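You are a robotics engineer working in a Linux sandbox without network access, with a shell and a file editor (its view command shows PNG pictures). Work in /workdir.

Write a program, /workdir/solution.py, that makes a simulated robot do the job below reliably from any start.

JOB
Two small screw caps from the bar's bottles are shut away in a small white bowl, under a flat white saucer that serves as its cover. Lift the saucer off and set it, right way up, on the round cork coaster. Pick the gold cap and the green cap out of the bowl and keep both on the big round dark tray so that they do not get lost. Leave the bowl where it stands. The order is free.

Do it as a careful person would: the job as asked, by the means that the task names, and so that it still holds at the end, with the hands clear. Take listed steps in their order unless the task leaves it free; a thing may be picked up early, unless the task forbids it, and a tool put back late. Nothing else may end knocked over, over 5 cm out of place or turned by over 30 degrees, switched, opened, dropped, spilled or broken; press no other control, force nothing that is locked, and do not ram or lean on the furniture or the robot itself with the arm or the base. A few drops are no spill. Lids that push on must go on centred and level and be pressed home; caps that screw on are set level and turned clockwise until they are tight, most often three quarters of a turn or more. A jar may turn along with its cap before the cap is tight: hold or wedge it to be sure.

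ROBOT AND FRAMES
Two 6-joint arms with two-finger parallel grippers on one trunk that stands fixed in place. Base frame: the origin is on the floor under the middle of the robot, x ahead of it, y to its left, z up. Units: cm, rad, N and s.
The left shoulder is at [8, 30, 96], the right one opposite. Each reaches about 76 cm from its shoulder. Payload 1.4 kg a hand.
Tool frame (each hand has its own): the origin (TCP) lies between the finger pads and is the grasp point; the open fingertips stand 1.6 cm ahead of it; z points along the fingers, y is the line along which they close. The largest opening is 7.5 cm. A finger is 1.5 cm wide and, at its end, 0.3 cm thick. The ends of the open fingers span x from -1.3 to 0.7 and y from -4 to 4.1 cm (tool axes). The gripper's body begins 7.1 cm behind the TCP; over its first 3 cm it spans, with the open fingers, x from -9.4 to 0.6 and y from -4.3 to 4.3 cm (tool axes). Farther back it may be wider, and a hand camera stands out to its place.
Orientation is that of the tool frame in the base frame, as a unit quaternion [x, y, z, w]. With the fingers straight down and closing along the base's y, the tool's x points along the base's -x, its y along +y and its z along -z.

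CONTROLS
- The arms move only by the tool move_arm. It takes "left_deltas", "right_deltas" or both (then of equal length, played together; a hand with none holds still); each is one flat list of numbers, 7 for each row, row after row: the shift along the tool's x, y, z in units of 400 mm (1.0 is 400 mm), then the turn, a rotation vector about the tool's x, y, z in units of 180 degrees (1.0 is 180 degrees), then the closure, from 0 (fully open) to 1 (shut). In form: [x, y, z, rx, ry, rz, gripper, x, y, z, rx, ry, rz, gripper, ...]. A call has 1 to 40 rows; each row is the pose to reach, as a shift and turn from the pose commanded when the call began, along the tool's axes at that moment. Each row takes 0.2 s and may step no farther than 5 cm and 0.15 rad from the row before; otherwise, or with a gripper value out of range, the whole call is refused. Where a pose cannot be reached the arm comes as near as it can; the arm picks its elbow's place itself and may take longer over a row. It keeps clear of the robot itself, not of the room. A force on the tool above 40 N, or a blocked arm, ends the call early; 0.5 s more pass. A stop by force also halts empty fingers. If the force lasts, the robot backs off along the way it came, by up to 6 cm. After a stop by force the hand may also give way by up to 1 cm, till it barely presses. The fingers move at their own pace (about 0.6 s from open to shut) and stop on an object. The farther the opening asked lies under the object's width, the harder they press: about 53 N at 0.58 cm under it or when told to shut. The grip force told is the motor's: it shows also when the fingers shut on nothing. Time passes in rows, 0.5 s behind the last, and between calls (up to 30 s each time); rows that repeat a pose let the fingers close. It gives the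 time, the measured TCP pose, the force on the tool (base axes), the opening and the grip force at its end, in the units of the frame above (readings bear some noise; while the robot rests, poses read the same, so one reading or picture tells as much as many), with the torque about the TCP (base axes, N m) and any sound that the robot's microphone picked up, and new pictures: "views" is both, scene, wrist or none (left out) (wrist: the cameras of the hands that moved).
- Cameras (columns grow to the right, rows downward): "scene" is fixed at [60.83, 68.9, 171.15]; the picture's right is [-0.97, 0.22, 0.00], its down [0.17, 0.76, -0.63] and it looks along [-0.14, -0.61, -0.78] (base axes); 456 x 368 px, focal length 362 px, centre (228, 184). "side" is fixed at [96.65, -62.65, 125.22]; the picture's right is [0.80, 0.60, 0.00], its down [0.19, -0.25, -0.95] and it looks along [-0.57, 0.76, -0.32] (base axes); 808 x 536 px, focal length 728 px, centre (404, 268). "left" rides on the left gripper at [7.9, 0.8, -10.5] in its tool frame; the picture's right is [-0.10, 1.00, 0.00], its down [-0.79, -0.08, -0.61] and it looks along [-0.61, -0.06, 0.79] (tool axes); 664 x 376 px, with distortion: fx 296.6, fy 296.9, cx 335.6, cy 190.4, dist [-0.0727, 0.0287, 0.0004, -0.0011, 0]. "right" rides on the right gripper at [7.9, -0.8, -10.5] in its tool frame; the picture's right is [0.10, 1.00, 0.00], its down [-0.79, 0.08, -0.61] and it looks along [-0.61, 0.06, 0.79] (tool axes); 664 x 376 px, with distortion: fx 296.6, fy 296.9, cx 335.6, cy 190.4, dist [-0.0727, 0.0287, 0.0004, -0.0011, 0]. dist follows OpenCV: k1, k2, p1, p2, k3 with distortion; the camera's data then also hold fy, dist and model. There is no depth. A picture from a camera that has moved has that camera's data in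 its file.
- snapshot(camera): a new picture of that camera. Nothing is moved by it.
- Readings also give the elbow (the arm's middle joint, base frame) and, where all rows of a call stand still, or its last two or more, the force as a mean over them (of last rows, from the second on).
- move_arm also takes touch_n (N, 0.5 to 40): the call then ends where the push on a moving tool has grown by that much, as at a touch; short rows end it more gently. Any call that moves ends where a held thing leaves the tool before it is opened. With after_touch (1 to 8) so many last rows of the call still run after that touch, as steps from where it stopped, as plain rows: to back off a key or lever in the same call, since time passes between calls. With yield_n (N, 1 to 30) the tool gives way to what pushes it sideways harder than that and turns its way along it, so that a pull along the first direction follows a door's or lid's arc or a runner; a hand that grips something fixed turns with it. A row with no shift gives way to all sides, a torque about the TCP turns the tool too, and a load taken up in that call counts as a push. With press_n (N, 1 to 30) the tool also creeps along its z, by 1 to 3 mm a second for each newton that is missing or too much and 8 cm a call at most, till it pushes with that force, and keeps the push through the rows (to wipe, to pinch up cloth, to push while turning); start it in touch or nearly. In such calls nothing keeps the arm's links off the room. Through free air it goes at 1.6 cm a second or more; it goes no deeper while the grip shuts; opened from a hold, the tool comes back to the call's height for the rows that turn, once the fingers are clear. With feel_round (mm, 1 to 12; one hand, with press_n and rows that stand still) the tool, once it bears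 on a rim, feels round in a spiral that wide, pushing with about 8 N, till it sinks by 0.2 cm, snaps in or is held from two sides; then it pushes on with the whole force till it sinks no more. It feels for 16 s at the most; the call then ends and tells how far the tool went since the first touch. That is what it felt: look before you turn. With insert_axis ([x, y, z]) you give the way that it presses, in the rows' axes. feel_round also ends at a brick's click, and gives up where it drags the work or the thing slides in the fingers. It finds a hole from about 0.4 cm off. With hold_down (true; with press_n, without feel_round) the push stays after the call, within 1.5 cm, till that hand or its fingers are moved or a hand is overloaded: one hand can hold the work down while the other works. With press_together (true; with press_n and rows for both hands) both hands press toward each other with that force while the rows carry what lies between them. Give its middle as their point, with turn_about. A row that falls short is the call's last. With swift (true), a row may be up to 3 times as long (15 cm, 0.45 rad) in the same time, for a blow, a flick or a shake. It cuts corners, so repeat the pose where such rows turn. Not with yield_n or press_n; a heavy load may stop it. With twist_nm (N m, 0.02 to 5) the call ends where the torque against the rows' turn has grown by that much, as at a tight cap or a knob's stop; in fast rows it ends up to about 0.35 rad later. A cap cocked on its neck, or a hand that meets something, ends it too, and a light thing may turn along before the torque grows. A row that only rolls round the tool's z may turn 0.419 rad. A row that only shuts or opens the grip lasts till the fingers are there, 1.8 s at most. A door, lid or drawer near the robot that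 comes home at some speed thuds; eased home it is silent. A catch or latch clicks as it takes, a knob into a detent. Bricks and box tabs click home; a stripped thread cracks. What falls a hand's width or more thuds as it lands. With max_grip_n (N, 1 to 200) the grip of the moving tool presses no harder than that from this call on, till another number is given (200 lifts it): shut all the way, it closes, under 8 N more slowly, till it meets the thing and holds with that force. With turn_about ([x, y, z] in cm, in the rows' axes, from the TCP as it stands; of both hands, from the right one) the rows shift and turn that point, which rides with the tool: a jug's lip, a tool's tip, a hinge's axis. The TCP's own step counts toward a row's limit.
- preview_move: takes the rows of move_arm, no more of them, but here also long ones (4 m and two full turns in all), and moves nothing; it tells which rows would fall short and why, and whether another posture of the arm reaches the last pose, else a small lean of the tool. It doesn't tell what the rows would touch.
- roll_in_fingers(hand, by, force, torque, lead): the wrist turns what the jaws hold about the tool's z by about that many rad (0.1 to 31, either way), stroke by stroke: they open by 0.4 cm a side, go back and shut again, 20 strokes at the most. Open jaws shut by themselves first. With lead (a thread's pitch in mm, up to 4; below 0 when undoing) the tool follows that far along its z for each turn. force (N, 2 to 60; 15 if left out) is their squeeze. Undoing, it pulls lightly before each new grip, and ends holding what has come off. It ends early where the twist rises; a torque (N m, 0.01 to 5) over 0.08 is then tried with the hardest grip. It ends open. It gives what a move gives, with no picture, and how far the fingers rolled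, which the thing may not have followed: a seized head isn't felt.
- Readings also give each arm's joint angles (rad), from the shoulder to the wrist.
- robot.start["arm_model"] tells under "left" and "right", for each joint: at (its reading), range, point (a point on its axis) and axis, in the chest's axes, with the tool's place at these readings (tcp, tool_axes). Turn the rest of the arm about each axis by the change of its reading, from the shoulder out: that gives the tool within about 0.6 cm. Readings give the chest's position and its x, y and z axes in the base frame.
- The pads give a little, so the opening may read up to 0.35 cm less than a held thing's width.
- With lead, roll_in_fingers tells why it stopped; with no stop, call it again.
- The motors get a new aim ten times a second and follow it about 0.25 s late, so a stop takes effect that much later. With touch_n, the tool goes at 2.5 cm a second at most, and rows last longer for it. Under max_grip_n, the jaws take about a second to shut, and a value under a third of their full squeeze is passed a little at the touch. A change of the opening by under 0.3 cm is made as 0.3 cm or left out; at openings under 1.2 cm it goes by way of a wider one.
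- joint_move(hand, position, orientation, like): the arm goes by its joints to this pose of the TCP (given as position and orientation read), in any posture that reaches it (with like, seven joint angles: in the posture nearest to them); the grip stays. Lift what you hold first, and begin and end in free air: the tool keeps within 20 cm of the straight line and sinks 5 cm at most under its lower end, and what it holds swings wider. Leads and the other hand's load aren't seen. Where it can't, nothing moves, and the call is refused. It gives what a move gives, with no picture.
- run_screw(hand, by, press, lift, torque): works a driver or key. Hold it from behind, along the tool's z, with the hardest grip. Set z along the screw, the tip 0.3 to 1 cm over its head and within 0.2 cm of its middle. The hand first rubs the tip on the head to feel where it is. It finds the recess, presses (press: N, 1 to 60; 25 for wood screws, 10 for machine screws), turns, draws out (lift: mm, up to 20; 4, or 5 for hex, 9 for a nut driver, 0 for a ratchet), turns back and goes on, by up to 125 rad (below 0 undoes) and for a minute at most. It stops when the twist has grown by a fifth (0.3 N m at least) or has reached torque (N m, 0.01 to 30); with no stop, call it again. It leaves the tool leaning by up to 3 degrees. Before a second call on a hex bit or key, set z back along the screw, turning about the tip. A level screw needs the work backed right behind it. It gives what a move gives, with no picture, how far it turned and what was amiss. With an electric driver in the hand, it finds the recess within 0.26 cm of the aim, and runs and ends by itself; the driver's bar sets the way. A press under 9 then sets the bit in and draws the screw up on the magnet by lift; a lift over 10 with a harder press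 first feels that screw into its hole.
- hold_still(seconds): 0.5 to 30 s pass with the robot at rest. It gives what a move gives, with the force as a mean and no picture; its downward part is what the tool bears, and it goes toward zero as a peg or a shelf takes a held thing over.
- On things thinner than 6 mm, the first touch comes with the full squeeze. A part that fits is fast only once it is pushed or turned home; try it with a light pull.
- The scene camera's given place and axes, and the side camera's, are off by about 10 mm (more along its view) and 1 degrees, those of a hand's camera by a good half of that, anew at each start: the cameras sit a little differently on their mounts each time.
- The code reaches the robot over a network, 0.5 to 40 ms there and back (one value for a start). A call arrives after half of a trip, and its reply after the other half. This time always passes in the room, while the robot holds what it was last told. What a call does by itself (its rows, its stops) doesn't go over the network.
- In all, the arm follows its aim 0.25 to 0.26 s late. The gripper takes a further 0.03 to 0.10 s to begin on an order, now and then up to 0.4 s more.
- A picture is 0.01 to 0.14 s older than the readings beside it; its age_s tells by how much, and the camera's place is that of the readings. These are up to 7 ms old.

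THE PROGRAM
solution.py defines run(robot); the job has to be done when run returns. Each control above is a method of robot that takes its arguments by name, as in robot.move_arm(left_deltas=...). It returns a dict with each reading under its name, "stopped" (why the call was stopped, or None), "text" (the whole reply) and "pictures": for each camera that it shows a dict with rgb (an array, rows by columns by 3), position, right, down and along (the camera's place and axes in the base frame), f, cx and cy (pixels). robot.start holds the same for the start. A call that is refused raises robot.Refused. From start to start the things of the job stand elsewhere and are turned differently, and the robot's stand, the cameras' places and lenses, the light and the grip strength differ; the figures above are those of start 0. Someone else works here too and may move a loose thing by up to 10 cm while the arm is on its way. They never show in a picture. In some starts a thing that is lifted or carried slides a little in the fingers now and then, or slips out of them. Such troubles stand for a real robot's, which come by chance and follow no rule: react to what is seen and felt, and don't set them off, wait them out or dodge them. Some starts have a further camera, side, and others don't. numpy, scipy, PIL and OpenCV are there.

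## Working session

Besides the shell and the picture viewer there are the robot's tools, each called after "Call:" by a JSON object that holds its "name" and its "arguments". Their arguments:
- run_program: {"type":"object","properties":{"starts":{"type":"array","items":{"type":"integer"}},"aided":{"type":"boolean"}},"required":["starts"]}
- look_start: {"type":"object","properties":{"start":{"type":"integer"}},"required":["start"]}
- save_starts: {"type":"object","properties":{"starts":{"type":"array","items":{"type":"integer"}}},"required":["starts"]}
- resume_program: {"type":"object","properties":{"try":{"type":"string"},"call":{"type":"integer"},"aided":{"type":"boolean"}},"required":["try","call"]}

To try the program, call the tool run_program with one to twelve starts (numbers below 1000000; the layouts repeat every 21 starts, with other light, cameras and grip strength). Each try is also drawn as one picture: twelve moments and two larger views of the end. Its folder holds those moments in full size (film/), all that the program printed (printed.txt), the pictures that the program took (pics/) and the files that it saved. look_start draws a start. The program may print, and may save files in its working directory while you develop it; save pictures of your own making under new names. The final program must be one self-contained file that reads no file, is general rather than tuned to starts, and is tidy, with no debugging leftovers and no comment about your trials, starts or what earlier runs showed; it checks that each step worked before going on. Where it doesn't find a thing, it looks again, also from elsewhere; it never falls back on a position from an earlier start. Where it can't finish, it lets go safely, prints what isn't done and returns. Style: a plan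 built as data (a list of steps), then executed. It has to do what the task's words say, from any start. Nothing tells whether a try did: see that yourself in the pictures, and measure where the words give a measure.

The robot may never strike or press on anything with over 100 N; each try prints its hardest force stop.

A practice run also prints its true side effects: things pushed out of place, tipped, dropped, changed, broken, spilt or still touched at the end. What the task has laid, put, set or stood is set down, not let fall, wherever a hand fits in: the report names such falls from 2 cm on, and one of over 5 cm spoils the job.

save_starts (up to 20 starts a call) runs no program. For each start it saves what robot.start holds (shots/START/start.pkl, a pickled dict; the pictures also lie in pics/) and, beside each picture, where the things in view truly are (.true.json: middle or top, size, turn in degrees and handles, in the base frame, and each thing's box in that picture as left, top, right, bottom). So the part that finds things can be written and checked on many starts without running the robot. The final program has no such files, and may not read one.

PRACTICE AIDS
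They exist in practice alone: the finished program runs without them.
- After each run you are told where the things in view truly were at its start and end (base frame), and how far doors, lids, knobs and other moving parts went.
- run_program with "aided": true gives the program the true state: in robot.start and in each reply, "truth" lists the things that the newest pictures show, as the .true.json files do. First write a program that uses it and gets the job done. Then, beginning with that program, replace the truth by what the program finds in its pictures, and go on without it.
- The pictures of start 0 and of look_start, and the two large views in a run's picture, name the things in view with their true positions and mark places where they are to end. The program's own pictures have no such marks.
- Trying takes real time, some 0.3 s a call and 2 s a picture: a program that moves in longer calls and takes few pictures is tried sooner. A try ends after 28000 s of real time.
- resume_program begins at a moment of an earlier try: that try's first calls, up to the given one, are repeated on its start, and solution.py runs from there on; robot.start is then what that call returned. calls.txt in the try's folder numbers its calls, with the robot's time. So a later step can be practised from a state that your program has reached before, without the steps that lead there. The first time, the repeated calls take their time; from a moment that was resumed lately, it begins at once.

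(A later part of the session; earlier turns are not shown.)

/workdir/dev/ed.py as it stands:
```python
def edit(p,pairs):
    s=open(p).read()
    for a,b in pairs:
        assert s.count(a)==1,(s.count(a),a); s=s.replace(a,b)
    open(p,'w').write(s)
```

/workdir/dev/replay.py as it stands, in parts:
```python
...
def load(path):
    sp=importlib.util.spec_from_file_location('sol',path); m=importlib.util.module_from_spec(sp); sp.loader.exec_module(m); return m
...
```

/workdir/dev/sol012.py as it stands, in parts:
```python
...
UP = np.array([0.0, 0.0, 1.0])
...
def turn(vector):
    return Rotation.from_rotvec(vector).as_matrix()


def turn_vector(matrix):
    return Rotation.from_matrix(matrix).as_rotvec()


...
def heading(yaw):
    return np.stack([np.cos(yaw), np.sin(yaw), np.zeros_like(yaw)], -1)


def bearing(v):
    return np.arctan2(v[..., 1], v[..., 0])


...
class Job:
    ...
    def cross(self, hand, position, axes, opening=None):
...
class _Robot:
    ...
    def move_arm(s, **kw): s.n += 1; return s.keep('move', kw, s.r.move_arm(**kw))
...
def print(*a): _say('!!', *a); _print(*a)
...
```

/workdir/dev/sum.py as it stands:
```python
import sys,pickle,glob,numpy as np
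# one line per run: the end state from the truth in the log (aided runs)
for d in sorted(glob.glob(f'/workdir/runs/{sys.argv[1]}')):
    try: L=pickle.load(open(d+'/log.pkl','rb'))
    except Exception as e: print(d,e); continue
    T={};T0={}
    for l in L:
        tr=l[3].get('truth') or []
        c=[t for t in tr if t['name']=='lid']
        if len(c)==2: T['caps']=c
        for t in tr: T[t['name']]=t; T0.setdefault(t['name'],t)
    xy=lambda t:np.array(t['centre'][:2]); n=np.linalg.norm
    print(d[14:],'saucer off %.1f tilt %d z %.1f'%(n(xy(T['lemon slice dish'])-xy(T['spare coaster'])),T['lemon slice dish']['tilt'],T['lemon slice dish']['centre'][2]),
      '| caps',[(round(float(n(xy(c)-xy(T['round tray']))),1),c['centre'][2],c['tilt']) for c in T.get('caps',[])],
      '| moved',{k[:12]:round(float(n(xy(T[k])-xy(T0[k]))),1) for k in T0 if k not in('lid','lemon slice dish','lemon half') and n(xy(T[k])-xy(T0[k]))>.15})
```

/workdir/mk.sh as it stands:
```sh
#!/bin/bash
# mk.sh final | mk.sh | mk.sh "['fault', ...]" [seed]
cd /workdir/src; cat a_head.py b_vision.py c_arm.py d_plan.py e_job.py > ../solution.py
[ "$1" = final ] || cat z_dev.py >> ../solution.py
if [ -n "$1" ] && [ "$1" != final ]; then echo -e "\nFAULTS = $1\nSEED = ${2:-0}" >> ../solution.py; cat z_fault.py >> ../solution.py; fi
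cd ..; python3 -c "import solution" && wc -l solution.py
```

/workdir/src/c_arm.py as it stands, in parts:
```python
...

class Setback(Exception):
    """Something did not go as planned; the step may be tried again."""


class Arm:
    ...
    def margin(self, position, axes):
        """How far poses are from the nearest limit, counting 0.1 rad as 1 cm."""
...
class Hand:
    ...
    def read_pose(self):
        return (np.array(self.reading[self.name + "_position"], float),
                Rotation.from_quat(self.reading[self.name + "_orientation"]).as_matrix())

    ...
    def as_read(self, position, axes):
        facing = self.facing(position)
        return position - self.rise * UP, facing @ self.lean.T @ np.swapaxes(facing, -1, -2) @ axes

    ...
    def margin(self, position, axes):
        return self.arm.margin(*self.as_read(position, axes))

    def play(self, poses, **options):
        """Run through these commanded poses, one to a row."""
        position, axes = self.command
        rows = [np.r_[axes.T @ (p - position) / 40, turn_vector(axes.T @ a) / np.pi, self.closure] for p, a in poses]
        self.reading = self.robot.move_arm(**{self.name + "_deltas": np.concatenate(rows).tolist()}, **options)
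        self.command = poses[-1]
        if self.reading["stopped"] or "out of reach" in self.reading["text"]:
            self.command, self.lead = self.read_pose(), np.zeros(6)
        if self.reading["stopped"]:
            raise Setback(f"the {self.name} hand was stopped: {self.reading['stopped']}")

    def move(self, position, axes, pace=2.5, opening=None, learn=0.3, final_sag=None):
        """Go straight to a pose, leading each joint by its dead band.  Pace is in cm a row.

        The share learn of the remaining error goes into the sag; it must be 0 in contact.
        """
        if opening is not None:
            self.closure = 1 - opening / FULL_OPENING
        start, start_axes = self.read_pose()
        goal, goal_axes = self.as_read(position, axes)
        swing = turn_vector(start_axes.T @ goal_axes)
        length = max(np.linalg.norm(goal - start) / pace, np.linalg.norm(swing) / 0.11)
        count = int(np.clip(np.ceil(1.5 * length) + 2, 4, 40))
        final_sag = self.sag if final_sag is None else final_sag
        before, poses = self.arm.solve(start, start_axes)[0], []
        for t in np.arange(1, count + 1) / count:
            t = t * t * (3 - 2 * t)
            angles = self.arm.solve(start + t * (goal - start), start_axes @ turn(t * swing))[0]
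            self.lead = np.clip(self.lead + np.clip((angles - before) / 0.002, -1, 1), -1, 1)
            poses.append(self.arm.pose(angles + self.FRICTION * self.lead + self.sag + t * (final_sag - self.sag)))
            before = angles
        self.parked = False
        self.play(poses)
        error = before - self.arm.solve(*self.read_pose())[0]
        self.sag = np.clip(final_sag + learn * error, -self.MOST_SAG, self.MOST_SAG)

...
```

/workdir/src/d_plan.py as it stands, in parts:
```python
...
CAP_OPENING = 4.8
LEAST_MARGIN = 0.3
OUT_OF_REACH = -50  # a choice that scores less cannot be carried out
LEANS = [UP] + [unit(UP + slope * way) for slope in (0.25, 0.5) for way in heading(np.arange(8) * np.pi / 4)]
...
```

Call:
{"name": "run_program", "arguments": {"starts": [42,43,46,53,54,55,56,57], "aided": true}}

```text
start 42: the program ran to its end; ended at 240 s after 125 calls; force stops 0; side effects: none; picture: runs/012_start42/film.png
truly, at the start (base frame, cm): lemon slice dish middle [63.0, 4.0, 93.8], turned 90.0 degrees; spare coaster middle [53.5, -24.4, 90.3], turned 94.0 degrees; round tray middle [54.7, 33.2, 91.2], turned -180.0 degrees; bar spoon middle [76.6, -29.5, 91.4], turned 91.0 degrees; top bar drawer unit drawer middle [69.5, -49.5, 77.7], slid to 0.0 (shut 0.0, open 47.5); lemon half middle [59.0, -61.5, 94.0], turned -170.0 degrees; berry bowl middle [63.0, 4.0, 91.4], turned 90.0 degrees; lemon half middle [53.0, -70.0, 94.0], turned 140.0 degrees; wooden board middle [56.5, -70.0, 91.1], turned 93.0 degrees; spirit measure middle [79.5, -12.5, 95.4], turned 90.0 degrees; second bar drawer unit drawer middle [69.5, -49.5, 63.4], slid to 0.0 (shut 0.0, open 47.5); shot glass middle [75.5, -56.5, 93.0], turned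 90.0 degrees
truly, at the end (base frame, cm): lemon slice dish middle [53.9, -24.5, 91.5], turned 69.0 degrees; spare coaster middle [54.0, -24.5, 90.3], turned 94.0 degrees; lid middle [57.6, 36.7, 91.9], turned -175.0 degrees; round tray middle [54.7, 33.2, 91.2], turned -180.0 degrees; lid middle [53.8, 33.8, 91.4], turned 95.0 degrees; lemon half middle [59.0, -61.5, 94.0], turned -170.0 degrees; lemon half middle [53.0, -70.0, 94.0], turned 140.0 degrees; wooden board middle [56.5, -70.0, 91.1], turned 93.0 degrees; lemon half middle [60.0, -78.5, 94.0], turned 90.0 degrees
truly, parts that move: top bar drawer unit drawer slides from 0 (shut) to 475 (open) mm: 0 at the start, 0 to 0 on the way, 0 at the end; second bar drawer unit drawer slides from 0 (shut) to 475 (open) mm: 0 at the start, 0 to 0 on the way, 0 at the end
FAULT ['tipcap']
tip 59.93428486250969 [62.92  3.71 98.5 ]
While trying to put one cap on the tray: emulated slip
While trying to put the other cap on the tray: the fingers did not get the gold cap alone
t 239.9 calls 125 ['!!MOVED spare coaster [53.5, -24.4, 90.3] [54.0, -24.5, 90.3] t 61.7']

start 43: the program ran to its end; ended at 121 s after 84 calls; force stops 0; side effects: none; picture: runs/012_start43/film.png
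truly, at the start (base frame, cm): lemon slice dish middle [53.0, -1.0, 93.8], turned 90.0 degrees; spare coaster middle [48.1, -21.6, 90.3], turned -72.0 degrees; round tray middle [45.4, 33.2, 91.2], turned -5.0 degrees; bar spoon middle [66.6, -34.5, 91.4], turned 91.0 degrees; berry bowl middle [53.0, -1.0, 91.4], turned 90.0 degrees; lemon half middle [49.0, -66.5, 94.0], turned -170.0 degrees; spirit measure middle [69.5, -17.5, 95.4], turned 90.0 degrees; steel shaker middle [74.5, -27.5, 99.8], turned 90.0 degrees
truly, at the end (base frame, cm): lemon slice dish middle [48.7, -21.9, 91.5], turned 73.0 degrees; spare coaster middle [48.7, -21.7, 90.3], turned -71.0 degrees; lid middle [46.2, -3.0, 91.0], turned 35.0 degrees; round tray middle [45.4, 33.2, 91.2], turned -5.0 degrees; lid middle [55.0, -1.0, 91.5], turned 90.0 degrees; berry bowl middle [53.0, -1.0, 91.4], turned 90.0 degrees; lemon half middle [49.0, -66.5, 94.0], turned -170.0 degrees; cut rocks glass middle [70.0, 5.0, 95.8], turned 80.0 degrees; spirit measure middle [69.5, -17.5, 95.4], turned 90.0 degrees; lemon half middle [43.0, -75.0, 94.0], turned 140.0 degrees; wooden board middle [46.5, -75.0, 91.1], turned 93.0 degrees; bar spoon middle [66.6, -34.5, 91.4], turned 91.0 degrees; steel shaker middle [74.5, -27.5, 99.8], turned 90.0 degrees; shot glass middle [65.5, -61.5, 93.0], turned 90.0 degrees; top bar drawer unit drawer middle [59.5, -54.5, 77.7], slid to 0.0 (shut 0.0, open 47.5); juice beaker middle [64.0, -71.0, 94.3], turned 90.0 degrees
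truly, parts that move: top bar drawer unit drawer slides from 0 (shut) to 475 (open) mm: 0 at the start, 0 to 0 on the way, 0 at the end
FAULT ['tipcap']
tip 59.03496998727225 [42.91 -4.07 98.5 ]
While trying to put one cap on the tray: emulated slip
While trying to put one cap on the tray: row 1 steps farther than a row can; nothing moved
While trying to put one cap on the tray: row 1 steps farther than a row can; nothing moved
While trying to put one cap on the tray: row 1 steps farther than a row can; nothing moved
While trying to put one cap on the tray: row 1 steps farther than a row can; nothing moved
While trying to put one cap on the tray: row 1 steps farther than a row can; nothing moved
While trying to put one cap on the tray: row 1 steps farther than a row can; nothing moved
While trying to put one cap on the tray: row 1 steps farther than a row can; nothing moved
Not done: put one cap on the tray
While trying to put the other cap on the tray: row 1 steps farther than a row can; nothing moved
While trying to put the other cap on the tray: row 1 steps farther than a row can; nothing moved
While trying to put the other cap on the tray: row 1 steps farther than a row can; nothing moved
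While trying to put the other cap on the tray: row 1 steps farther than a row can; nothing moved
While trying to put the other cap on the tray: row 1 steps farther than a row can; nothing moved
While trying to put the other cap on the tray: row 1 steps farther than a row can; nothing moved
While trying to put the other cap on the tray: row 1 steps farther than a row can; nothing moved
While trying to put the other cap on the tray: row 1 steps farther than a row can; nothing moved
Not done: put the other cap on the tray
While trying to take the hands clear: row 1 steps farther than a row can; nothing moved
While trying to take the hands clear: row 1 steps farther than a row can; nothing moved
While trying to take the hands clear: row 1 steps farther than a row can; nothing moved
While trying to take the hands clear: row 1 steps farther than a row can; nothing moved
While trying to take the hands clear: row 1 steps farther than a row can; nothing moved
While trying to take the hands clear: row 1 steps farther than a row can; nothing moved
While trying to take the hands clear: row 1 steps farther than a row can; nothing moved
While trying to take the hands clear: row 1 steps farther than a row can; nothing moved
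Not done: take the hands clear
t 120.7 calls 84 ['!!MOVED spare coaster [48.1, -21.6, 90.3] [48.7, -21.7, 90.3] t 50.0']

start 46: the program ran to its end; ended at 196 s after 104 calls; force stops 0; side effects: none; picture: runs/012_start46/film.png
truly, at the start (base frame, cm): lemon slice dish middle [58.0, -6.0, 93.8], turned 90.0 degrees; spare coaster middle [60.6, -23.9, 90.3], turned 139.0 degrees; round tray middle [50.4, 21.4, 91.2], turned 91.0 degrees; berry bowl middle [58.0, -6.0, 91.4], turned 90.0 degrees; right glass cupboard door middle [44.7, 44.6, 51.0], turned to 0.0 degrees (shut 0.0, open 108.0); bar spoon middle [71.6, -39.5, 91.4], turned 91.0 degrees; spirit measure middle [74.5, -22.5, 95.4], turned 90.0 degrees
truly, at the end (base frame, cm): lemon slice dish middle [60.7, -23.7, 91.5], turned 71.0 degrees; spare coaster middle [60.9, -23.9, 90.3], turned 140.0 degrees; lid middle [45.3, 15.4, 91.4], turned 131.0 degrees; round tray middle [50.4, 21.4, 91.2], turned 91.0 degrees; lid middle [49.9, 10.5, 91.4], turned 33.0 degrees; lemon half middle [54.0, -71.5, 94.0], turned -170.0 degrees; lemon half middle [48.0, -80.0, 94.0], turned 140.0 degrees; wooden board middle [51.5, -80.0, 91.1], turned 93.0 degrees; bar spoon middle [71.6, -39.5, 91.4], turned 91.0 degrees
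truly, parts that move: right glass cupboard door turns from 0 (shut) to 108 (open) degrees: 0 at the start, 0 to 0 on the way, 0 at the end; top bar drawer unit drawer slides from 0 (shut) to 475 (open) mm: 0 at the start, 0 to 0 on the way, 0 at the end
FAULT ['tipcap']
tip 59.71370376225807 [57.96 -5.95 98.5 ]
While trying to put one cap on the tray: emulated slip
t 195.8 calls 104 []

start 53: the program ran to its end; ended at 207 s after 104 calls; force stops 0; side effects: none; picture: runs/012_start53/film.png
truly, at the start (base frame, cm): lemon slice dish middle [63.0, -6.0, 93.8], turned 90.0 degrees; spare coaster middle [55.6, -28.2, 90.3], turned 161.0 degrees; round tray middle [56.4, 26.1, 91.2], turned 11.0 degrees; berry bowl middle [63.0, -6.0, 91.4], turned 90.0 degrees; bar spoon middle [76.6, -39.5, 91.4], turned 91.0 degrees; spirit measure middle [79.5, -22.5, 95.4], turned 90.0 degrees; top bar drawer unit drawer middle [69.5, -59.5, 77.7], slid to 0.0 (shut 0.0, open 47.5); right glass cupboard door middle [49.7, 44.6, 51.0], turned to 0.0 degrees (shut 0.0, open 108.0)
truly, at the end (base frame, cm): lemon slice dish middle [56.1, -28.3, 91.5], turned 68.0 degrees; spare coaster middle [56.0, -28.3, 90.3], turned 161.0 degrees; lid middle [49.2, 16.1, 91.4], turned 123.0 degrees; round tray middle [56.5, 26.1, 91.2], turned 11.0 degrees; lid middle [56.5, 24.4, 91.4], turned 30.0 degrees; lemon half middle [59.0, -71.5, 94.0], turned -170.0 degrees; lemon half middle [53.0, -80.0, 94.0], turned 140.0 degrees; wooden board middle [56.5, -80.0, 91.1], turned 93.0 degrees
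truly, parts that move: top bar drawer unit drawer slides from 0 (shut) to 475 (open) mm: 0 at the start, 0 to 0 on the way, 0 at the end; right glass cupboard door turns from 0 (shut) to 108 (open) degrees: 0 at the start, 0 to 0 on the way, 0 at the end
FAULT ['tipcap']
tip 61.3996709476825 [63.19 -6.24 98.5 ]
While trying to put one cap on the tray: emulated slip
t 206.6 calls 104 ['!!MOVED spare coaster [55.6, -28.2, 90.3] [56.0, -28.3, 90.3] t 58.4']

start 54: the program ran to its end; ended at 192 s after 105 calls; force stops 0; side effects: none; picture: runs/012_start54/film.png
truly, at the start (base frame, cm): lemon slice dish middle [58.0, -11.0, 93.8], turned 90.0 degrees; spare coaster middle [60.2, -29.1, 90.3], turned 154.0 degrees; round tray middle [51.3, 20.0, 91.2], turned 99.0 degrees; berry bowl middle [58.0, -11.0, 91.4], turned 90.0 degrees; right glass cupboard door middle [44.7, 39.6, 51.0], turned to 0.0 degrees (shut 0.0, open 108.0); bar spoon middle [71.6, -44.5, 91.4], turned 91.0 degrees; spirit measure middle [74.5, -27.5, 95.4], turned 90.0 degrees
truly, at the end (base frame, cm): lemon slice dish middle [60.5, -29.2, 91.5], turned 68.0 degrees; spare coaster middle [60.5, -29.2, 90.3], turned 154.0 degrees; lid middle [48.0, 10.7, 91.4], turned 133.0 degrees; round tray middle [51.3, 20.0, 91.2], turned 99.0 degrees; lid middle [42.7, 15.1, 91.4], turned 17.0 degrees; lemon half middle [54.0, -76.5, 94.0], turned -170.0 degrees; bar spoon middle [71.6, -44.5, 91.4], turned 91.0 degrees; lemon half middle [48.0, -85.0, 94.0], turned 140.0 degrees
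truly, parts that move: right glass cupboard door turns from 0 (shut) to 108 (open) degrees: 0 at the start, 0 to 0 on the way, 0 at the end; top bar drawer unit drawer slides from 0 (shut) to 475 (open) mm: 0 at the start, 0 to 0 on the way, 0 at the end
FAULT ['tipcap']
tip 59.3287739286483 [ 57.88 -10.8   98.5 ]
While trying to put one cap on the tray: emulated slip
t 191.6 calls 105 []

start 55: the program ran to its end; ended at 229 s after 106 calls; force stops 0; side effects: none; picture: runs/012_start55/film.png
truly, at the start (base frame, cm): lemon slice dish middle [58.0, -6.0, 93.8], turned 90.0 degrees; spare coaster middle [61.5, -21.2, 90.3], turned -78.0 degrees; round tray middle [49.8, 23.4, 91.2], turned -178.0 degrees; berry bowl middle [58.0, -6.0, 91.4], turned 90.0 degrees; bar spoon middle [71.6, -39.5, 91.4], turned 91.0 degrees; spirit measure middle [74.5, -22.5, 95.4], turned 90.0 degrees
truly, at the end (base frame, cm): lemon slice dish middle [61.9, -21.1, 91.5], turned 74.0 degrees; spare coaster middle [61.9, -21.3, 90.3], turned -78.0 degrees; lid middle [51.5, 25.1, 91.4], turned -29.0 degrees; round tray middle [49.8, 23.4, 91.2], turned -178.0 degrees; lid middle [46.4, 17.1, 91.4], turned 120.0 degrees; lemon half middle [54.0, -71.5, 94.0], turned -170.0 degrees; wooden board middle [51.5, -80.0, 91.1], turned 93.0 degrees; bar spoon middle [71.6, -39.5, 91.4], turned 91.0 degrees
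truly, parts that move: kitchen scale tare button slides from 0 (shut) to 2 (open) mm: -0 at the start, -0 to -0 on the way, -0 at the end; top bar drawer unit drawer slides from 0 (shut) to 475 (open) mm: 0 at the start, 0 to 0 on the way, 0 at the end
FAULT ['tipcap']
tip 60.421129953492425 [58.08 -6.19 98.5 ]
While trying to put one cap on the tray: emulated slip
t 229.0 calls 106 ['!!MOVED spare coaster [61.5, -21.2, 90.3] [61.9, -21.3, 90.3] t 50.3']

start 56: the program ran to its end; ended at 224 s after 102 calls; force stops 0; side effects: none; picture: runs/012_start56/film.png
truly, at the start (base frame, cm): lemon slice dish middle [58.0, -6.0, 93.8], turned 90.0 degrees; spare coaster middle [46.9, -27.6, 90.3], turned -66.0 degrees; round tray middle [50.0, 30.8, 91.2], turned -1.0 degrees; berry bowl middle [58.0, -6.0, 91.4], turned 90.0 degrees; bar spoon middle [71.6, -39.5, 91.4], turned 91.0 degrees; spirit measure middle [74.5, -22.5, 95.4], turned 90.0 degrees
truly, at the end (base frame, cm): lemon slice dish middle [47.2, -27.7, 91.5], turned 69.0 degrees; spare coaster middle [47.4, -27.8, 90.3], turned -66.0 degrees; lid middle [54.9, 31.9, 91.4], turned -178.0 degrees; round tray middle [50.0, 30.8, 91.2], turned -1.0 degrees; lid middle [50.0, 31.6, 91.4], turned 99.0 degrees; lemon half middle [54.0, -71.5, 94.0], turned -170.0 degrees; wooden board middle [51.5, -80.0, 91.1], turned 93.0 degrees; bar spoon middle [71.6, -39.5, 91.4], turned 91.0 degrees
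truly, parts that move: kitchen scale tare button slides from 0 (shut) to 2 (open) mm: -0 at the start, -0 to -0 on the way, -0 at the end
FAULT ['tipcap']
tip 59.96402580432729 [57.82 -6.3  98.5 ]
While trying to put one cap on the tray: emulated slip
t 224.4 calls 102 ['!!MOVED spare coaster [46.9, -27.6, 90.3] [47.4, -27.8, 90.3] t 58.8']

start 57: the program ran to its end; ended at 213 s after 116 calls; force stops 0; side effects: none; picture: runs/012_start57/film.png
truly, at the start (base frame, cm): lemon slice dish middle [58.0, -6.0, 93.8], turned 90.0 degrees; spare coaster middle [54.2, -30.5, 90.3], turned 8.0 degrees; round tray middle [50.3, 16.0, 91.2], turned -178.0 degrees; berry bowl middle [58.0, -6.0, 91.4], turned 90.0 degrees; right glass cupboard door middle [44.7, 44.6, 51.0], turned to 0.0 degrees (shut 0.0, open 108.0); bar spoon middle [71.6, -39.5, 91.4], turned 91.0 degrees
truly, at the end (base frame, cm): lemon slice dish middle [54.5, -30.4, 91.5], turned 66.0 degrees; spare coaster middle [54.6, -30.6, 90.3], turned 8.0 degrees; lid middle [45.9, 10.5, 91.4], turned 135.0 degrees; round tray middle [50.3, 15.9, 91.2], turned -178.0 degrees; lid middle [49.8, 17.6, 91.4], turned 33.0 degrees; lemon half middle [54.0, -71.5, 94.0], turned -170.0 degrees; lemon half middle [48.0, -80.0, 94.0], turned 140.0 degrees; wooden board middle [51.5, -80.0, 91.1], turned 93.0 degrees
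truly, parts that move: right glass cupboard door turns from 0 (shut) to 108 (open) degrees: 0 at the start, 0 to 0 on the way, 0 at the end; top bar drawer unit drawer slides from 0 (shut) to 475 (open) mm: 0 at the start, 0 to 0 on the way, 0 at the end; kitchen scale tare button slides from 0 (shut) to 2 (open) mm: -0 at the start, -0 to -0 on the way, -0 at the end
FAULT ['tipcap']
tip 59.89361991873379 [48.44 -8.65 98.5 ]
While trying to put one cap on the tray: emulated slip
t 213.1 calls 116 ['!!MOVED spare coaster [54.2, -30.5, 90.3] [54.6, -30.6, 90.3] t 65.0']
```

```bash
cd /workdir; grep -B9 -A8 "emulated slip" runs/012_start43/trace.txt | cut -c1-220; python3 - <<'E'
import pickle
L=pickle.load(open('/workdir/runs/012_start43/log.pkl','rb'))
for l in L[-4:]: print(l[0],l[1],l[3]['text'][:900] if l[0]=='move' else '', '\n')
E
```

```text
#48 t88 pick_cap l to [50.5 -2.2 92.6] tilt 26 m 2.1 err [-0.06  0.04 -0.37] 0.4 sag [  4. -11.   5.] open 4.8 F 6
#49 t89 pick_cap l to [50.5 -2.2 92.6] tilt 26 m 2.1 err [0.05 0.01 0.36] 0.1 sag [  4. -11.   5.] open 4.8 F 14
#50 t90 pick_cap l to [50.5 -2.2 92.6] tilt 26 m 2.1 err [-0.08 -0.03 -0.1 ] 0.3 sag [  4. -11.   5.] open 4.8 F 4
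#52 t95 carry_cap l to [49.1 -2.2 96.4] tilt 26 m 1.4 err [-0.01 -0.05 -0.07] 0.3 sag [  3. -11.   5.] open 3.0 F 7
#53 t96 carry_cap l to [49.1 -2.3 99.5] tilt 26 m -0.2 err [0.04 0.03 0.35] 1.2 sag [ 23. -46.  27.] open 3.0 F 8
#54 t101 carry_cap l to [42.9 -4.1 99.5] tilt 63 m 3.5 err [ 0.24 -0.6  -0.07] 0.7 sag [ 14. -32.  16.] open 3.0 F 5
#55 t104 carry_cap l to [42.9 -4.1 93.8] tilt 63 m 3.5 err [ 0.09 -0.42 -0.03] 0.6 sag [ 10. -24.   9.] open 3.0 F 5
#57 t108 carry_cap l to [ 42.9  -4.1 100.5] tilt 63 m 3.5 err [ 0.22 -0.21  0.01] 0.3 sag [  7. -19.   7.] open 4.5 F 4
#58 t112 carry_cap l to [ 42.9  -4.1 100.5] tilt 26 m 1.8 err [0.16 0.01 0.12] 0.4 sag [  5. -14.   5.] open 4.5 F 3
!! While trying to put one cap on the tray: emulated slip
#61 t121 release l to [ 41.3  -4.  104.8] tilt 26 m -0.2 err [ 2.61 -2.86  1.18] 9.2 sag [  4. -11.   5.] open 4.8 F 7
#62 t121 seek_caps/travel/park/cross l to [ 30.8  46.9 106. ] tilt 20 m 3.3 err [ 13.17 -53.76  -0.01] 38.0 sag [  4. -11.   5.] open 4.8 F 7
!! While trying to put one cap on the tray: row 1 steps farther than a row can; nothing moved
#63 t121 seek_caps/inspect/travel/cross l to [ 49.1   0.6 100.5] tilt 28 m 2.6 err [-5.14 -7.38  5.45] 33.9 sag [  4. -11.   5.] open 4.8 F 7
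!! While trying to put one cap on the tray: row 1 steps farther than a row can; nothing moved
#64 t121 seek_caps/inspect/travel/cross l to [ 49.1   0.6 100.5] tilt 28 m 2.6 err [-5.14 -7.38  5.45] 33.9 sag [  4. -11.   5.] open 4.8 F 7
!! While trying to put one cap on the tray: row 1 steps farther than a row can; nothing moved
#65 t121 seek_caps/inspect/travel/cross l to [ 49.1   0.6 100.5] tilt 28 m 2.6 err [-5.14 -7.38  5.45] 33.9 sag [  4. -11.   5.] open 4.8 F 7
move carry_cap time_s: 112.5
left_position: [43.07, -4.06, 102.04]
left_orientation: [-0.002, 0.965, -0.056, 0.257]
left_force: [1.9, -2.1, -1.2]
left_moment: [0.02, -0.02, -0.05]
left_opening: 4.5
left_grasp_force: 0.1
left_joint angles: [0.778, 0.696, 0.0, 0.754, 1.232, 1.847, 0.719]
left_elbow: [19.48, 16.7, 116.31]
right_position: [30.82, -46.96, 105.87]
right_orientation: [0.292, 0.943, -0.045, 0.154]
right_force: [-0.9, 1.0, 0.2]
right_moment: [0.01, 0.01, 0.0]
right_opening: 7.5
right_grasp_force: 0.1
right_joint angles: [-0.602, 0.023, 0.0, 1.48, 1.316, 1.564, -0.002]
right_elbow: [8.1, -31.49, 122.4]
left joints allow a turn about the tool's z of: [2.793, -1.222]
chest position: [-0.01, 0.0, 96.0]
chest axes: [[1.0, 0.0, 0.0], [0.0, 1.0, 0.0], [0.0, 0.0, 1.0]] 

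move carry_cap time_s: 116.2
left_position: [42.92, -4.0, 102.22]
left_orientation: [-0.005, 0.966, -0.057, 0.254]
left_force: [0.4, -0.8, -0.3]
left_mean force: [0.66, -1.09, -0.09]
left_moment: [-0.01, -0.02, 0.02]
left_opening: 0.04
left_grasp_force: 0.0
left_joint angles: [0.777, 0.693, 0.0, 0.749, 1.241, 1.84, 0.724]
left_elbow: [19.5, 16.81, 116.3]
right_position: [30.81, -46.96, 105.87]
right_orientation: [0.292, 0.943, -0.045, 0.154]
right_force: [-0.3, 1.1, -0.3]
right_mean force: [-0.4, 0.83, -0.48]
right_moment: [-0.01, 0.0, -0.02]
right_opening: 7.5
right_grasp_force: 0.0
right_joint angles: [-0.602, 0.023, 0.0, 1.48, 1.316, 1.564, -0.002]
right_elbow: [8.1, -31.49, 122.4]
left joints allow a turn about the tool's z of: [2.793, -1.222]
chest position: [-0.01, 0.0, 96.0]
chest axes: [[1.0, 0.0, 0.0], [0.0, 1.0, 0.0], [0.0, 0.0, 1.0]] 

move release time_s: 118.0
left_position: [42.91, -4.0, 102.23]
left_orientation: [-0.005, 0.965, -0.058, 0.254]
left_force: [0.7, -1.7, -0.4]
left_mean force: [1.29, -1.34, 0.36]
left_moment: [-0.02, 0.0, 0.01]
left_opening: 4.8
left_grasp_force: 0.1
left_joint angles: [0.777, 0.693, 0.0, 0.749, 1.241, 1.84, 0.724]
left_elbow: [19.5, 16.81, 116.3]
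right_position: [30.81, -46.97, 105.87]
right_orientation: [0.292, 0.943, -0.045, 0.154]
right_force: [-0.1, 0.2, -0.6]
right_mean force: [-0.4, 0.5, -0.15]
right_moment: [-0.02, -0.01, -0.01]
right_opening: 7.5
right_grasp_force: 0.0
right_joint angles: [-0.602, 0.023, 0.0, 1.48, 1.316, 1.564, -0.002]
right_elbow: [8.1, -31.49, 122.4]
left joints allow a turn about the tool's z of: [2.793, -1.222]
chest position: [-0.01, 0.0, 96.0]
chest axes: [[1.0, 0.0, 0.0], [0.0, 1.0, 0.0], [0.0, 0.0, 1.0]] 

move release time_s: 120.7
left_position: [43.92, -6.82, 107.41]
left_orientation: [-0.017, 0.946, -0.116, 0.304]
left_force: [-2.1, 3.5, -5.6]
left_moment: [-0.93, -0.83, -0.06]
left_opening: 4.8
left_grasp_force: 0.1
left_joint angles: [0.801, 0.829, 0.0, 0.333, 1.368, 1.845, 0.75]
left_elbow: [20.89, 14.59, 113.8]
right_position: [30.81, -46.97, 105.87]
right_orientation: [0.292, 0.943, -0.045, 0.154]
right_force: [0.4, 1.3, -0.8]
right_moment: [-0.02, -0.01, 0.01]
right_opening: 7.5
right_grasp_force: 0.0
right_joint angles: [-0.602, 0.023, 0.0, 1.48, 1.316, 1.564, -0.002]
right_elbow: [8.1, -31.49, 122.4]
left joints allow a turn about the tool's z of: [0.0, -1.222]
chest position: [-0.01, 0.0, 96.0]
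chest axes: [[1.0, 0.0, 0.0], [0.0, 1.0, 0.0], [0.0, 0.0, 1.0]] 
```

```bash
cd /workdir; python3 - <<'E'
exec(open('dev/ed.py').read())
edit('src/c_arm.py',[
('''    def play(self, poses, **options):
        """Run through these commanded poses, one to a row."""
        position, axes = self.command
        rows = [np.r_[axes.T @ (p - position) / 40, turn_vector(axes.T @ a) / np.pi, self.closure] for p, a in poses]
        self.reading = self.robot.move_arm(**{self.name + "_deltas": np.concatenate(rows).tolist()}, **options)
        self.command = poses[-1]
        if self.reading["stopped"] or "out of reach" in self.reading["text"]:
            self.command, self.lead = self.read_pose(), np.zeros(6)
        if self.reading["stopped"]:
            raise Setback(f"the {self.name} hand was stopped: {self.reading['stopped']}")
''','''    def within_reach(self, position, axes):
        """These axes, tilted outward if the arm cannot reach the position otherwise."""
        tilts = np.arange(0, 0.45, 0.03)
        tilted = turn(np.outer(tilts, np.cross(heading(bearing(position - self.arm.base)), UP))) @ axes
        return tilted[np.argmax(np.minimum(self.margin(position, tilted), LEAST_MARGIN) - 0.5 * tilts)]

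    def play(self, poses, **options):
        """Run through these commanded poses, one to a row unless the step is too long for that."""
        steps = [self.command]
        for pose in poses:
            shift, swing = pose[0] - steps[-1][0], turn_vector(steps[-1][1].T @ pose[1])
            count = int(max(np.linalg.norm(shift) / 4.5, np.linalg.norm(swing) / 0.14)) + 1
            steps += [(pose[0] - t * shift, pose[1] @ turn(-t * swing)) for t in np.arange(count)[::-1] / count]
        for first in range(1, len(steps), 40):
            (position, axes), part = self.command, steps[first:first + 40]
            rows = [[*axes.T @ (p - position) / 40, *turn_vector(axes.T @ a) / np.pi, self.closure] for p, a in part]
            self.reading = self.robot.move_arm(**{self.name + "_deltas": np.ravel(rows).tolist()}, **options)
            if self.reading["stopped"] or "out of reach" in self.reading["text"]:
                self.command, self.lead = self.read_pose(), np.zeros(6)
                break
            self.command = part[-1]
        if self.reading["stopped"]:
            raise Setback(f"the {self.name} hand was stopped: {self.reading['stopped']}")
'''),
('goal, goal_axes = self.as_read(position, axes)','goal, goal_axes = self.as_read(position, self.within_reach(position, axes))'),
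('''class Setback(Exception):''','''LEAST_MARGIN = 0.3  # how far a pose must keep from the arm's limits


class Setback(Exception):''')])
edit('src/d_plan.py',[('LEAST_MARGIN = 0.3\n','')])
E
grep -h -o " m -\?[0-9.]* err" runs/009*/trace.txt runs/01[012]*/trace.txt | awk '{print $2}' | sort -n | head -30 | tr '\n' ' '; grep -h "TEXT" runs/0{09,10,11,12}*/trace.txt | cut -c1-200; grep -B3 -A3 "TEXT" runs/011_start51/trace.txt | cut -c1-200; python3 dev/sum.py '012*'; grep -B14 -A3 "gold cap alone" runs/012_start42/trace.txt | grep -v " cal " | cut -c1-170
```

```text
-3.5 -3.5 -3.3 -3.0 -2.9 -2.6 -1.2 -1.0 -1.0 -1.0 -0.8 -0.8 -0.7 -0.6 -0.6 -0.3 -0.2 -0.2 -0.2 -0.2 -0.1 -0.1 -0.1 -0.1 -0.0 -0.0 -0.0 -0.0 -0.0 -0.0   !!TEXT right hand out of reach, approached as far as the arm can: row 8 (row 8: joint 6 at its end (1 is at the shoulder); short by 0.6 cm and 0.052 rad)
#44 t90 inspect/travel/cross r to [ 51.5 -24.  102.1] tilt 34 m 5.3 err [-0.01 -0.11  0.07] 0.2 sag [-3.  1. -2.] open 7.49 F 2
     sight coaster ±4.5 q 0.03 d [-5.09 -0.56 -0.39] lean [1.  1.1] true-err [ 7.17 11.51 -0.39] tilt 0
     sight coaster ±14 q 0.05 d [ 0.83 13.43 -0.09] lean [-0.4  0.7] true-err [13.1  25.49 -0.09] tilt 0
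  !!TEXT right hand out of reach, approached as far as the arm can: row 8 (row 8: joint 6 at its end (1 is at the shoulder); short by 0.6 cm and 0.052 rad)
#46 t92 inspect/travel/cross r to [ 53.4 -28.6 104.4] tilt 34 m -0.8 err [-0.21  0.53 -0.18] 3.5 sag [ 3. -9. 11.] open 7.49 F 6
     sight coaster ±4.5 q 0.05 d [-4.55 -2.41  0.07] lean [ 1.7 -0.2] true-err [7.71 9.65 0.07] tilt 0
     sight coaster ±14 q 0.00 d [0. 0. 0.] lean [0. 0.] true-err [12.26 12.06 -0.  ] tilt 0
012_start42 saucer off 0.1 tilt 0 z 91.5 | caps [(4.5, 91.9, 90), (1.1, 91.4, 0)] | moved {'spare coaste': 0.5, 'berry bowl': 0.3, 'bar mat': 45.3}
012_start43 saucer off 0.2 tilt 0 z 91.5 | caps [(36.2, 91.0, 0), (35.5, 91.5, 0)] | moved {'spare coaste': 0.6, 'bar mat': 45.3}
012_start46 saucer off 0.3 tilt 0 z 91.5 | caps [(7.9, 91.4, 0), (10.9, 91.4, 0)] | moved {'spare coaste': 0.3, 'bar mat': 45.3}
012_start53 saucer off 0.1 tilt 0 z 91.5 | caps [(12.4, 91.4, 0), (1.7, 91.4, 0)] | moved {'spare coaste': 0.4, 'bar mat': 45.3}
012_start54 saucer off 0.0 tilt 0 z 91.5 | caps [(9.9, 91.4, 0), (9.9, 91.4, 0)] | moved {'spare coaste': 0.3, 'bar mat': 45.3}
012_start55 saucer off 0.2 tilt 0 z 91.5 | caps [(2.4, 91.4, 180), (7.2, 91.4, 0)] | moved {'spare coaste': 0.4, 'berry bowl': 0.4, 'bar mat': 45.3}
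012_start56 saucer off 0.2 tilt 0 z 91.5 | caps [(5.0, 91.4, 180), (0.8, 91.4, 0)] | moved {'spare coaste': 0.5, 'bar mat': 45.3}
012_start57 saucer off 0.2 tilt 0 z 91.5 | caps [(7.0, 91.4, 0), (1.8, 91.4, 0)] | moved {'spare coaste': 0.4, 'bar mat': 45.3}
#94 t181 seek_caps/inspect/travel/cross l to [57.5  6.  99.9] tilt 36 m 1.7 err [ 0.03 -0.09  0.14] 0.2 sag [-0.  1.  1.] open 7.5 F 2
     sight bowl ±4.5 q 0.51 d [-0.17  0.14 -0.24] lean [ 0.7 -0.5] true-err [-0.29 -0.32 -0.19] tilt 0
     gold ±3.3 q 0.61 at [61.13  5.27 91.5 ] axis [0. 0. 1.] true-err [ 0.43 -0.83 -0.5 ]
#96 t183 pick_cap/travel/cross l to [56.5  8.  99.9] tilt 36 m 2.7 err [ 0.09  0.07 -0.3 ] 0.2 sag [-1. -0.  2.] open 7.5 F 7
     sight bowl ±3 q 0.50 d [ 0.17  0.46 -0.07] lean [ 0.2 -0. ] true-err [-0.03  0.08 -0.02] tilt 0
     gold ±4.0 q 0.57 at [61.39  5.64 91.5 ] axis [0. 0. 1.] true-err [ 0.69 -0.46 -0.5 ]
#98 t186 pick_cap l to [60.1  6.9 95.8] tilt 38 m 1.6 err [ 0.09 -0.01  0.33] 0.7 sag [ 1. -2.  4.] open 4.8 F 5
     sight bowl ±1.5 q 0.45 d [-0.03 -0.23 -0.06] lean [0.2 0. ] true-err [-0.03 -0.16 -0.01] tilt 0
     gold ±1.5 q 0.50 at [60.99  5.52 91.5 ] axis [0. 0. 1.] true-err [ 0.29 -0.58 -0.5 ]
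#100 t189 pick_cap l to [60.6  6.2 94.1] tilt 38 m 1.7 err [-0.02 -0.05  0.24] 0.4 sag [ 3. -4.  6.] open 4.8 F 4
#101 t191 pick_cap l to [61.   5.7 92.5] tilt 38 m 1.7 err [-0.03 -0.02  0.09] 0.5 sag [ 3. -4.  6.] open 4.8 F 8
!! While trying to put the other cap on the tray: the fingers did not get the gold cap alone
#104 t197 put_back/release l to [59.9  6.7 96.2] tilt 38 m 1.4 err [ 0.06  0.05 -0.16] 0.5 sag [ 3. -4.  6.] open 4.84 F 2
#105 t199 seek_caps/inspect/travel/cross l to [57.4  6.4 99.7] tilt 38 m 2.4 err [-0.14  0.17 -0.63] 1.2 sag [ 1. -4.  3.] open 7.5 F 2
     sight bowl ±4.5 q 0.53 d [-0.13  0.18  0.14] lean [-0.5 -0. ] true-err [-0.15 -0.28  0.19] tilt 0
```

```bash
cd /workdir; grep -E " m -[0-9.]* err" runs/009*/trace.txt runs/01[012]*/trace.txt | cut -c6-190 | sed -E 's/sag \[[^]]*\]//; s/\/trace.txt//' | grep -v "carry_cap [lr] to \[.*99.5\]" | head -30
```

```text
009_start21:#1 t2 park_hands r to [ 39.8 -29.7 101. ] tilt 1 m -0.0 err [-0.05  0.03 -0.12] 0.0  open 7.5 F 7
009_start7:#1 t3 park_hands r to [ 39.8 -30.1 101. ] tilt 1 m -0.0 err [-0.07 -0.03 -0.31] 0.3  open 7.5 F 1
010_start21:#1 t2 park_hands r to [ 39.8 -29.7 101. ] tilt 1 m -0.0 err [-0.06 -0.01 -0.15] 0.1  open 7.5 F 2
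010_start32:#1 t2 park_hands r to [ 39.7 -30.  101. ] tilt 0 m -0.0 err [-0.08  0.06 -0.25] 0.3  open 7.49 F 1
011_start42:#71 t128 carry_cap l to [ 62.9   3.7 100.5] tilt 38 m -3.3 err [-2.77  1.41 -1.87] 0.8  open 4.49 F 3
011_start46:#68 t115 carry_cap r to [ 58.   -5.9 100.5] tilt 29 m -3.0 err [-2.28 -1.22 -1.8 ] 0.4  open 4.45 F 3
011_start46:#70 t121 recover r to [ 53.3  -7.6 103.9] tilt 29 m -1.0 err [-0.65 -0.44 -0.99] 0.6  open 0.0 F 3
011_start48:#74 t113 carry_cap r to [ 62.8  -5.7 100.5] tilt 48 m -0.1 err [-0.1  -0.04 -0.01] 0.2  open 4.54 F 4
011_start50:#69 t110 carry_cap r to [ 58.1 -11.1 100.5] tilt 27 m -2.9 err [-2.32 -0.88 -1.55] 0.2  open 4.46 F 2
011_start50:#71 t116 recover r to [ 53.6 -12.5 103.3] tilt 25 m -1.2 err [-0.94 -0.3   0.  ] 1.0  open 0.0 F 3
011_start51:#46 t92 inspect/travel/cross r to [ 53.4 -28.6 104.4] tilt 34 m -0.8 err [-0.21  0.53 -0.18] 3.5  open 7.49 F 6
011_start53:#1 t2 park_hands r to [ 39.7 -30.  101. ] tilt 0 m -0.0 err [-0.16  0.04 -0.31] 0.3  open 7.5 F 5
012_start42:#66 t124 carry_cap l to [ 62.9   3.7 100.5] tilt 39 m -2.6 err [-2.29  1.24 -1.07] 0.5  open 4.49 F 1
012_start42:#69 t133 release l to [ 59.1   5.2 104.5] tilt 40 m -0.8 err [-0.58  0.29 -0.75] 0.4  open 4.78 F 2
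012_start43:#61 t121 release l to [ 41.3  -4.  104.8] tilt 26 m -0.2 err [ 2.61 -2.86  1.18] 9.2  open 4.8 F 7
012_start46:#60 t104 carry_cap r to [ 58.   -5.9 100.5] tilt 38 m -0.1 err [ 0.01 -0.    0.03] 0.3  open 4.49 F 2
012_start46:#63 t112 release r to [ 56.3  -6.  104.6] tilt 38 m -1.0 err [-0.64 -0.39 -0.89] 0.3  open 4.86 F 3
012_start53:#1 t2 park_hands r to [ 39.7 -30.  101. ] tilt 0 m -0.0 err [-0.11  0.03 -0.23] 0.3  open 7.5 F 5
012_start53:#58 t103 carry_cap r to [ 63.2  -6.2 100.5] tilt 48 m -0.1 err [-0.15 -0.02  0.85] 1.1  open 4.47 F 2
012_start53:#61 t111 release r to [ 61.3  -6.5 104.4] tilt 48 m -0.6 err [-0.59 -0.28 -0.34] 0.2  open 4.77 F 1
012_start54:#62 t102 carry_cap r to [ 57.9 -10.8 100.5] tilt 31 m -0.2 err [-0.26 -0.04 -0.32] 0.4  open 4.51 F 8
012_start54:#65 t110 release r to [ 56.1 -11.  104.1] tilt 30 m -1.0 err [-0.97 -0.33 -0.49] 0.4  open 4.8 F 2
012_start55:#58 t111 carry_cap l to [ 58.1  -6.2 100.5] tilt 44 m -3.5 err [-2.6   2.22 -1.07] 0.4  open 4.5 F 5
012_start55:#61 t119 release l to [ 53.9  -3.7 103.6] tilt 45 m -0.6 err [-0.47  0.42 -0.39] 0.2  open 4.76 F 3
012_start56:#62 t119 carry_cap l to [ 57.8  -6.3 100.5] tilt 40 m -3.5 err [-2.57  1.87 -0.56] 1.1  open 4.48 F 2
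012_start56:#65 t127 release l to [ 53.8  -3.8 104.3] tilt 41 m -0.7 err [-0.36  0.23 -0.47] 0.4  open 4.85 F 3
```

```bash
cd /workdir; ./mk.sh; cp solution.py dev/sol013.py; python3 -c "print([(s,s%21) for s in range(58,76) if s%21 not in (3,5)])"
```

```text
1426 solution.py
[(58, 16), (59, 17), (60, 18), (61, 19), (62, 20), (63, 0), (64, 1), (65, 2), (67, 4), (69, 6), (70, 7), (71, 8), (72, 9), (73, 10), (74, 11), (75, 12)]
```

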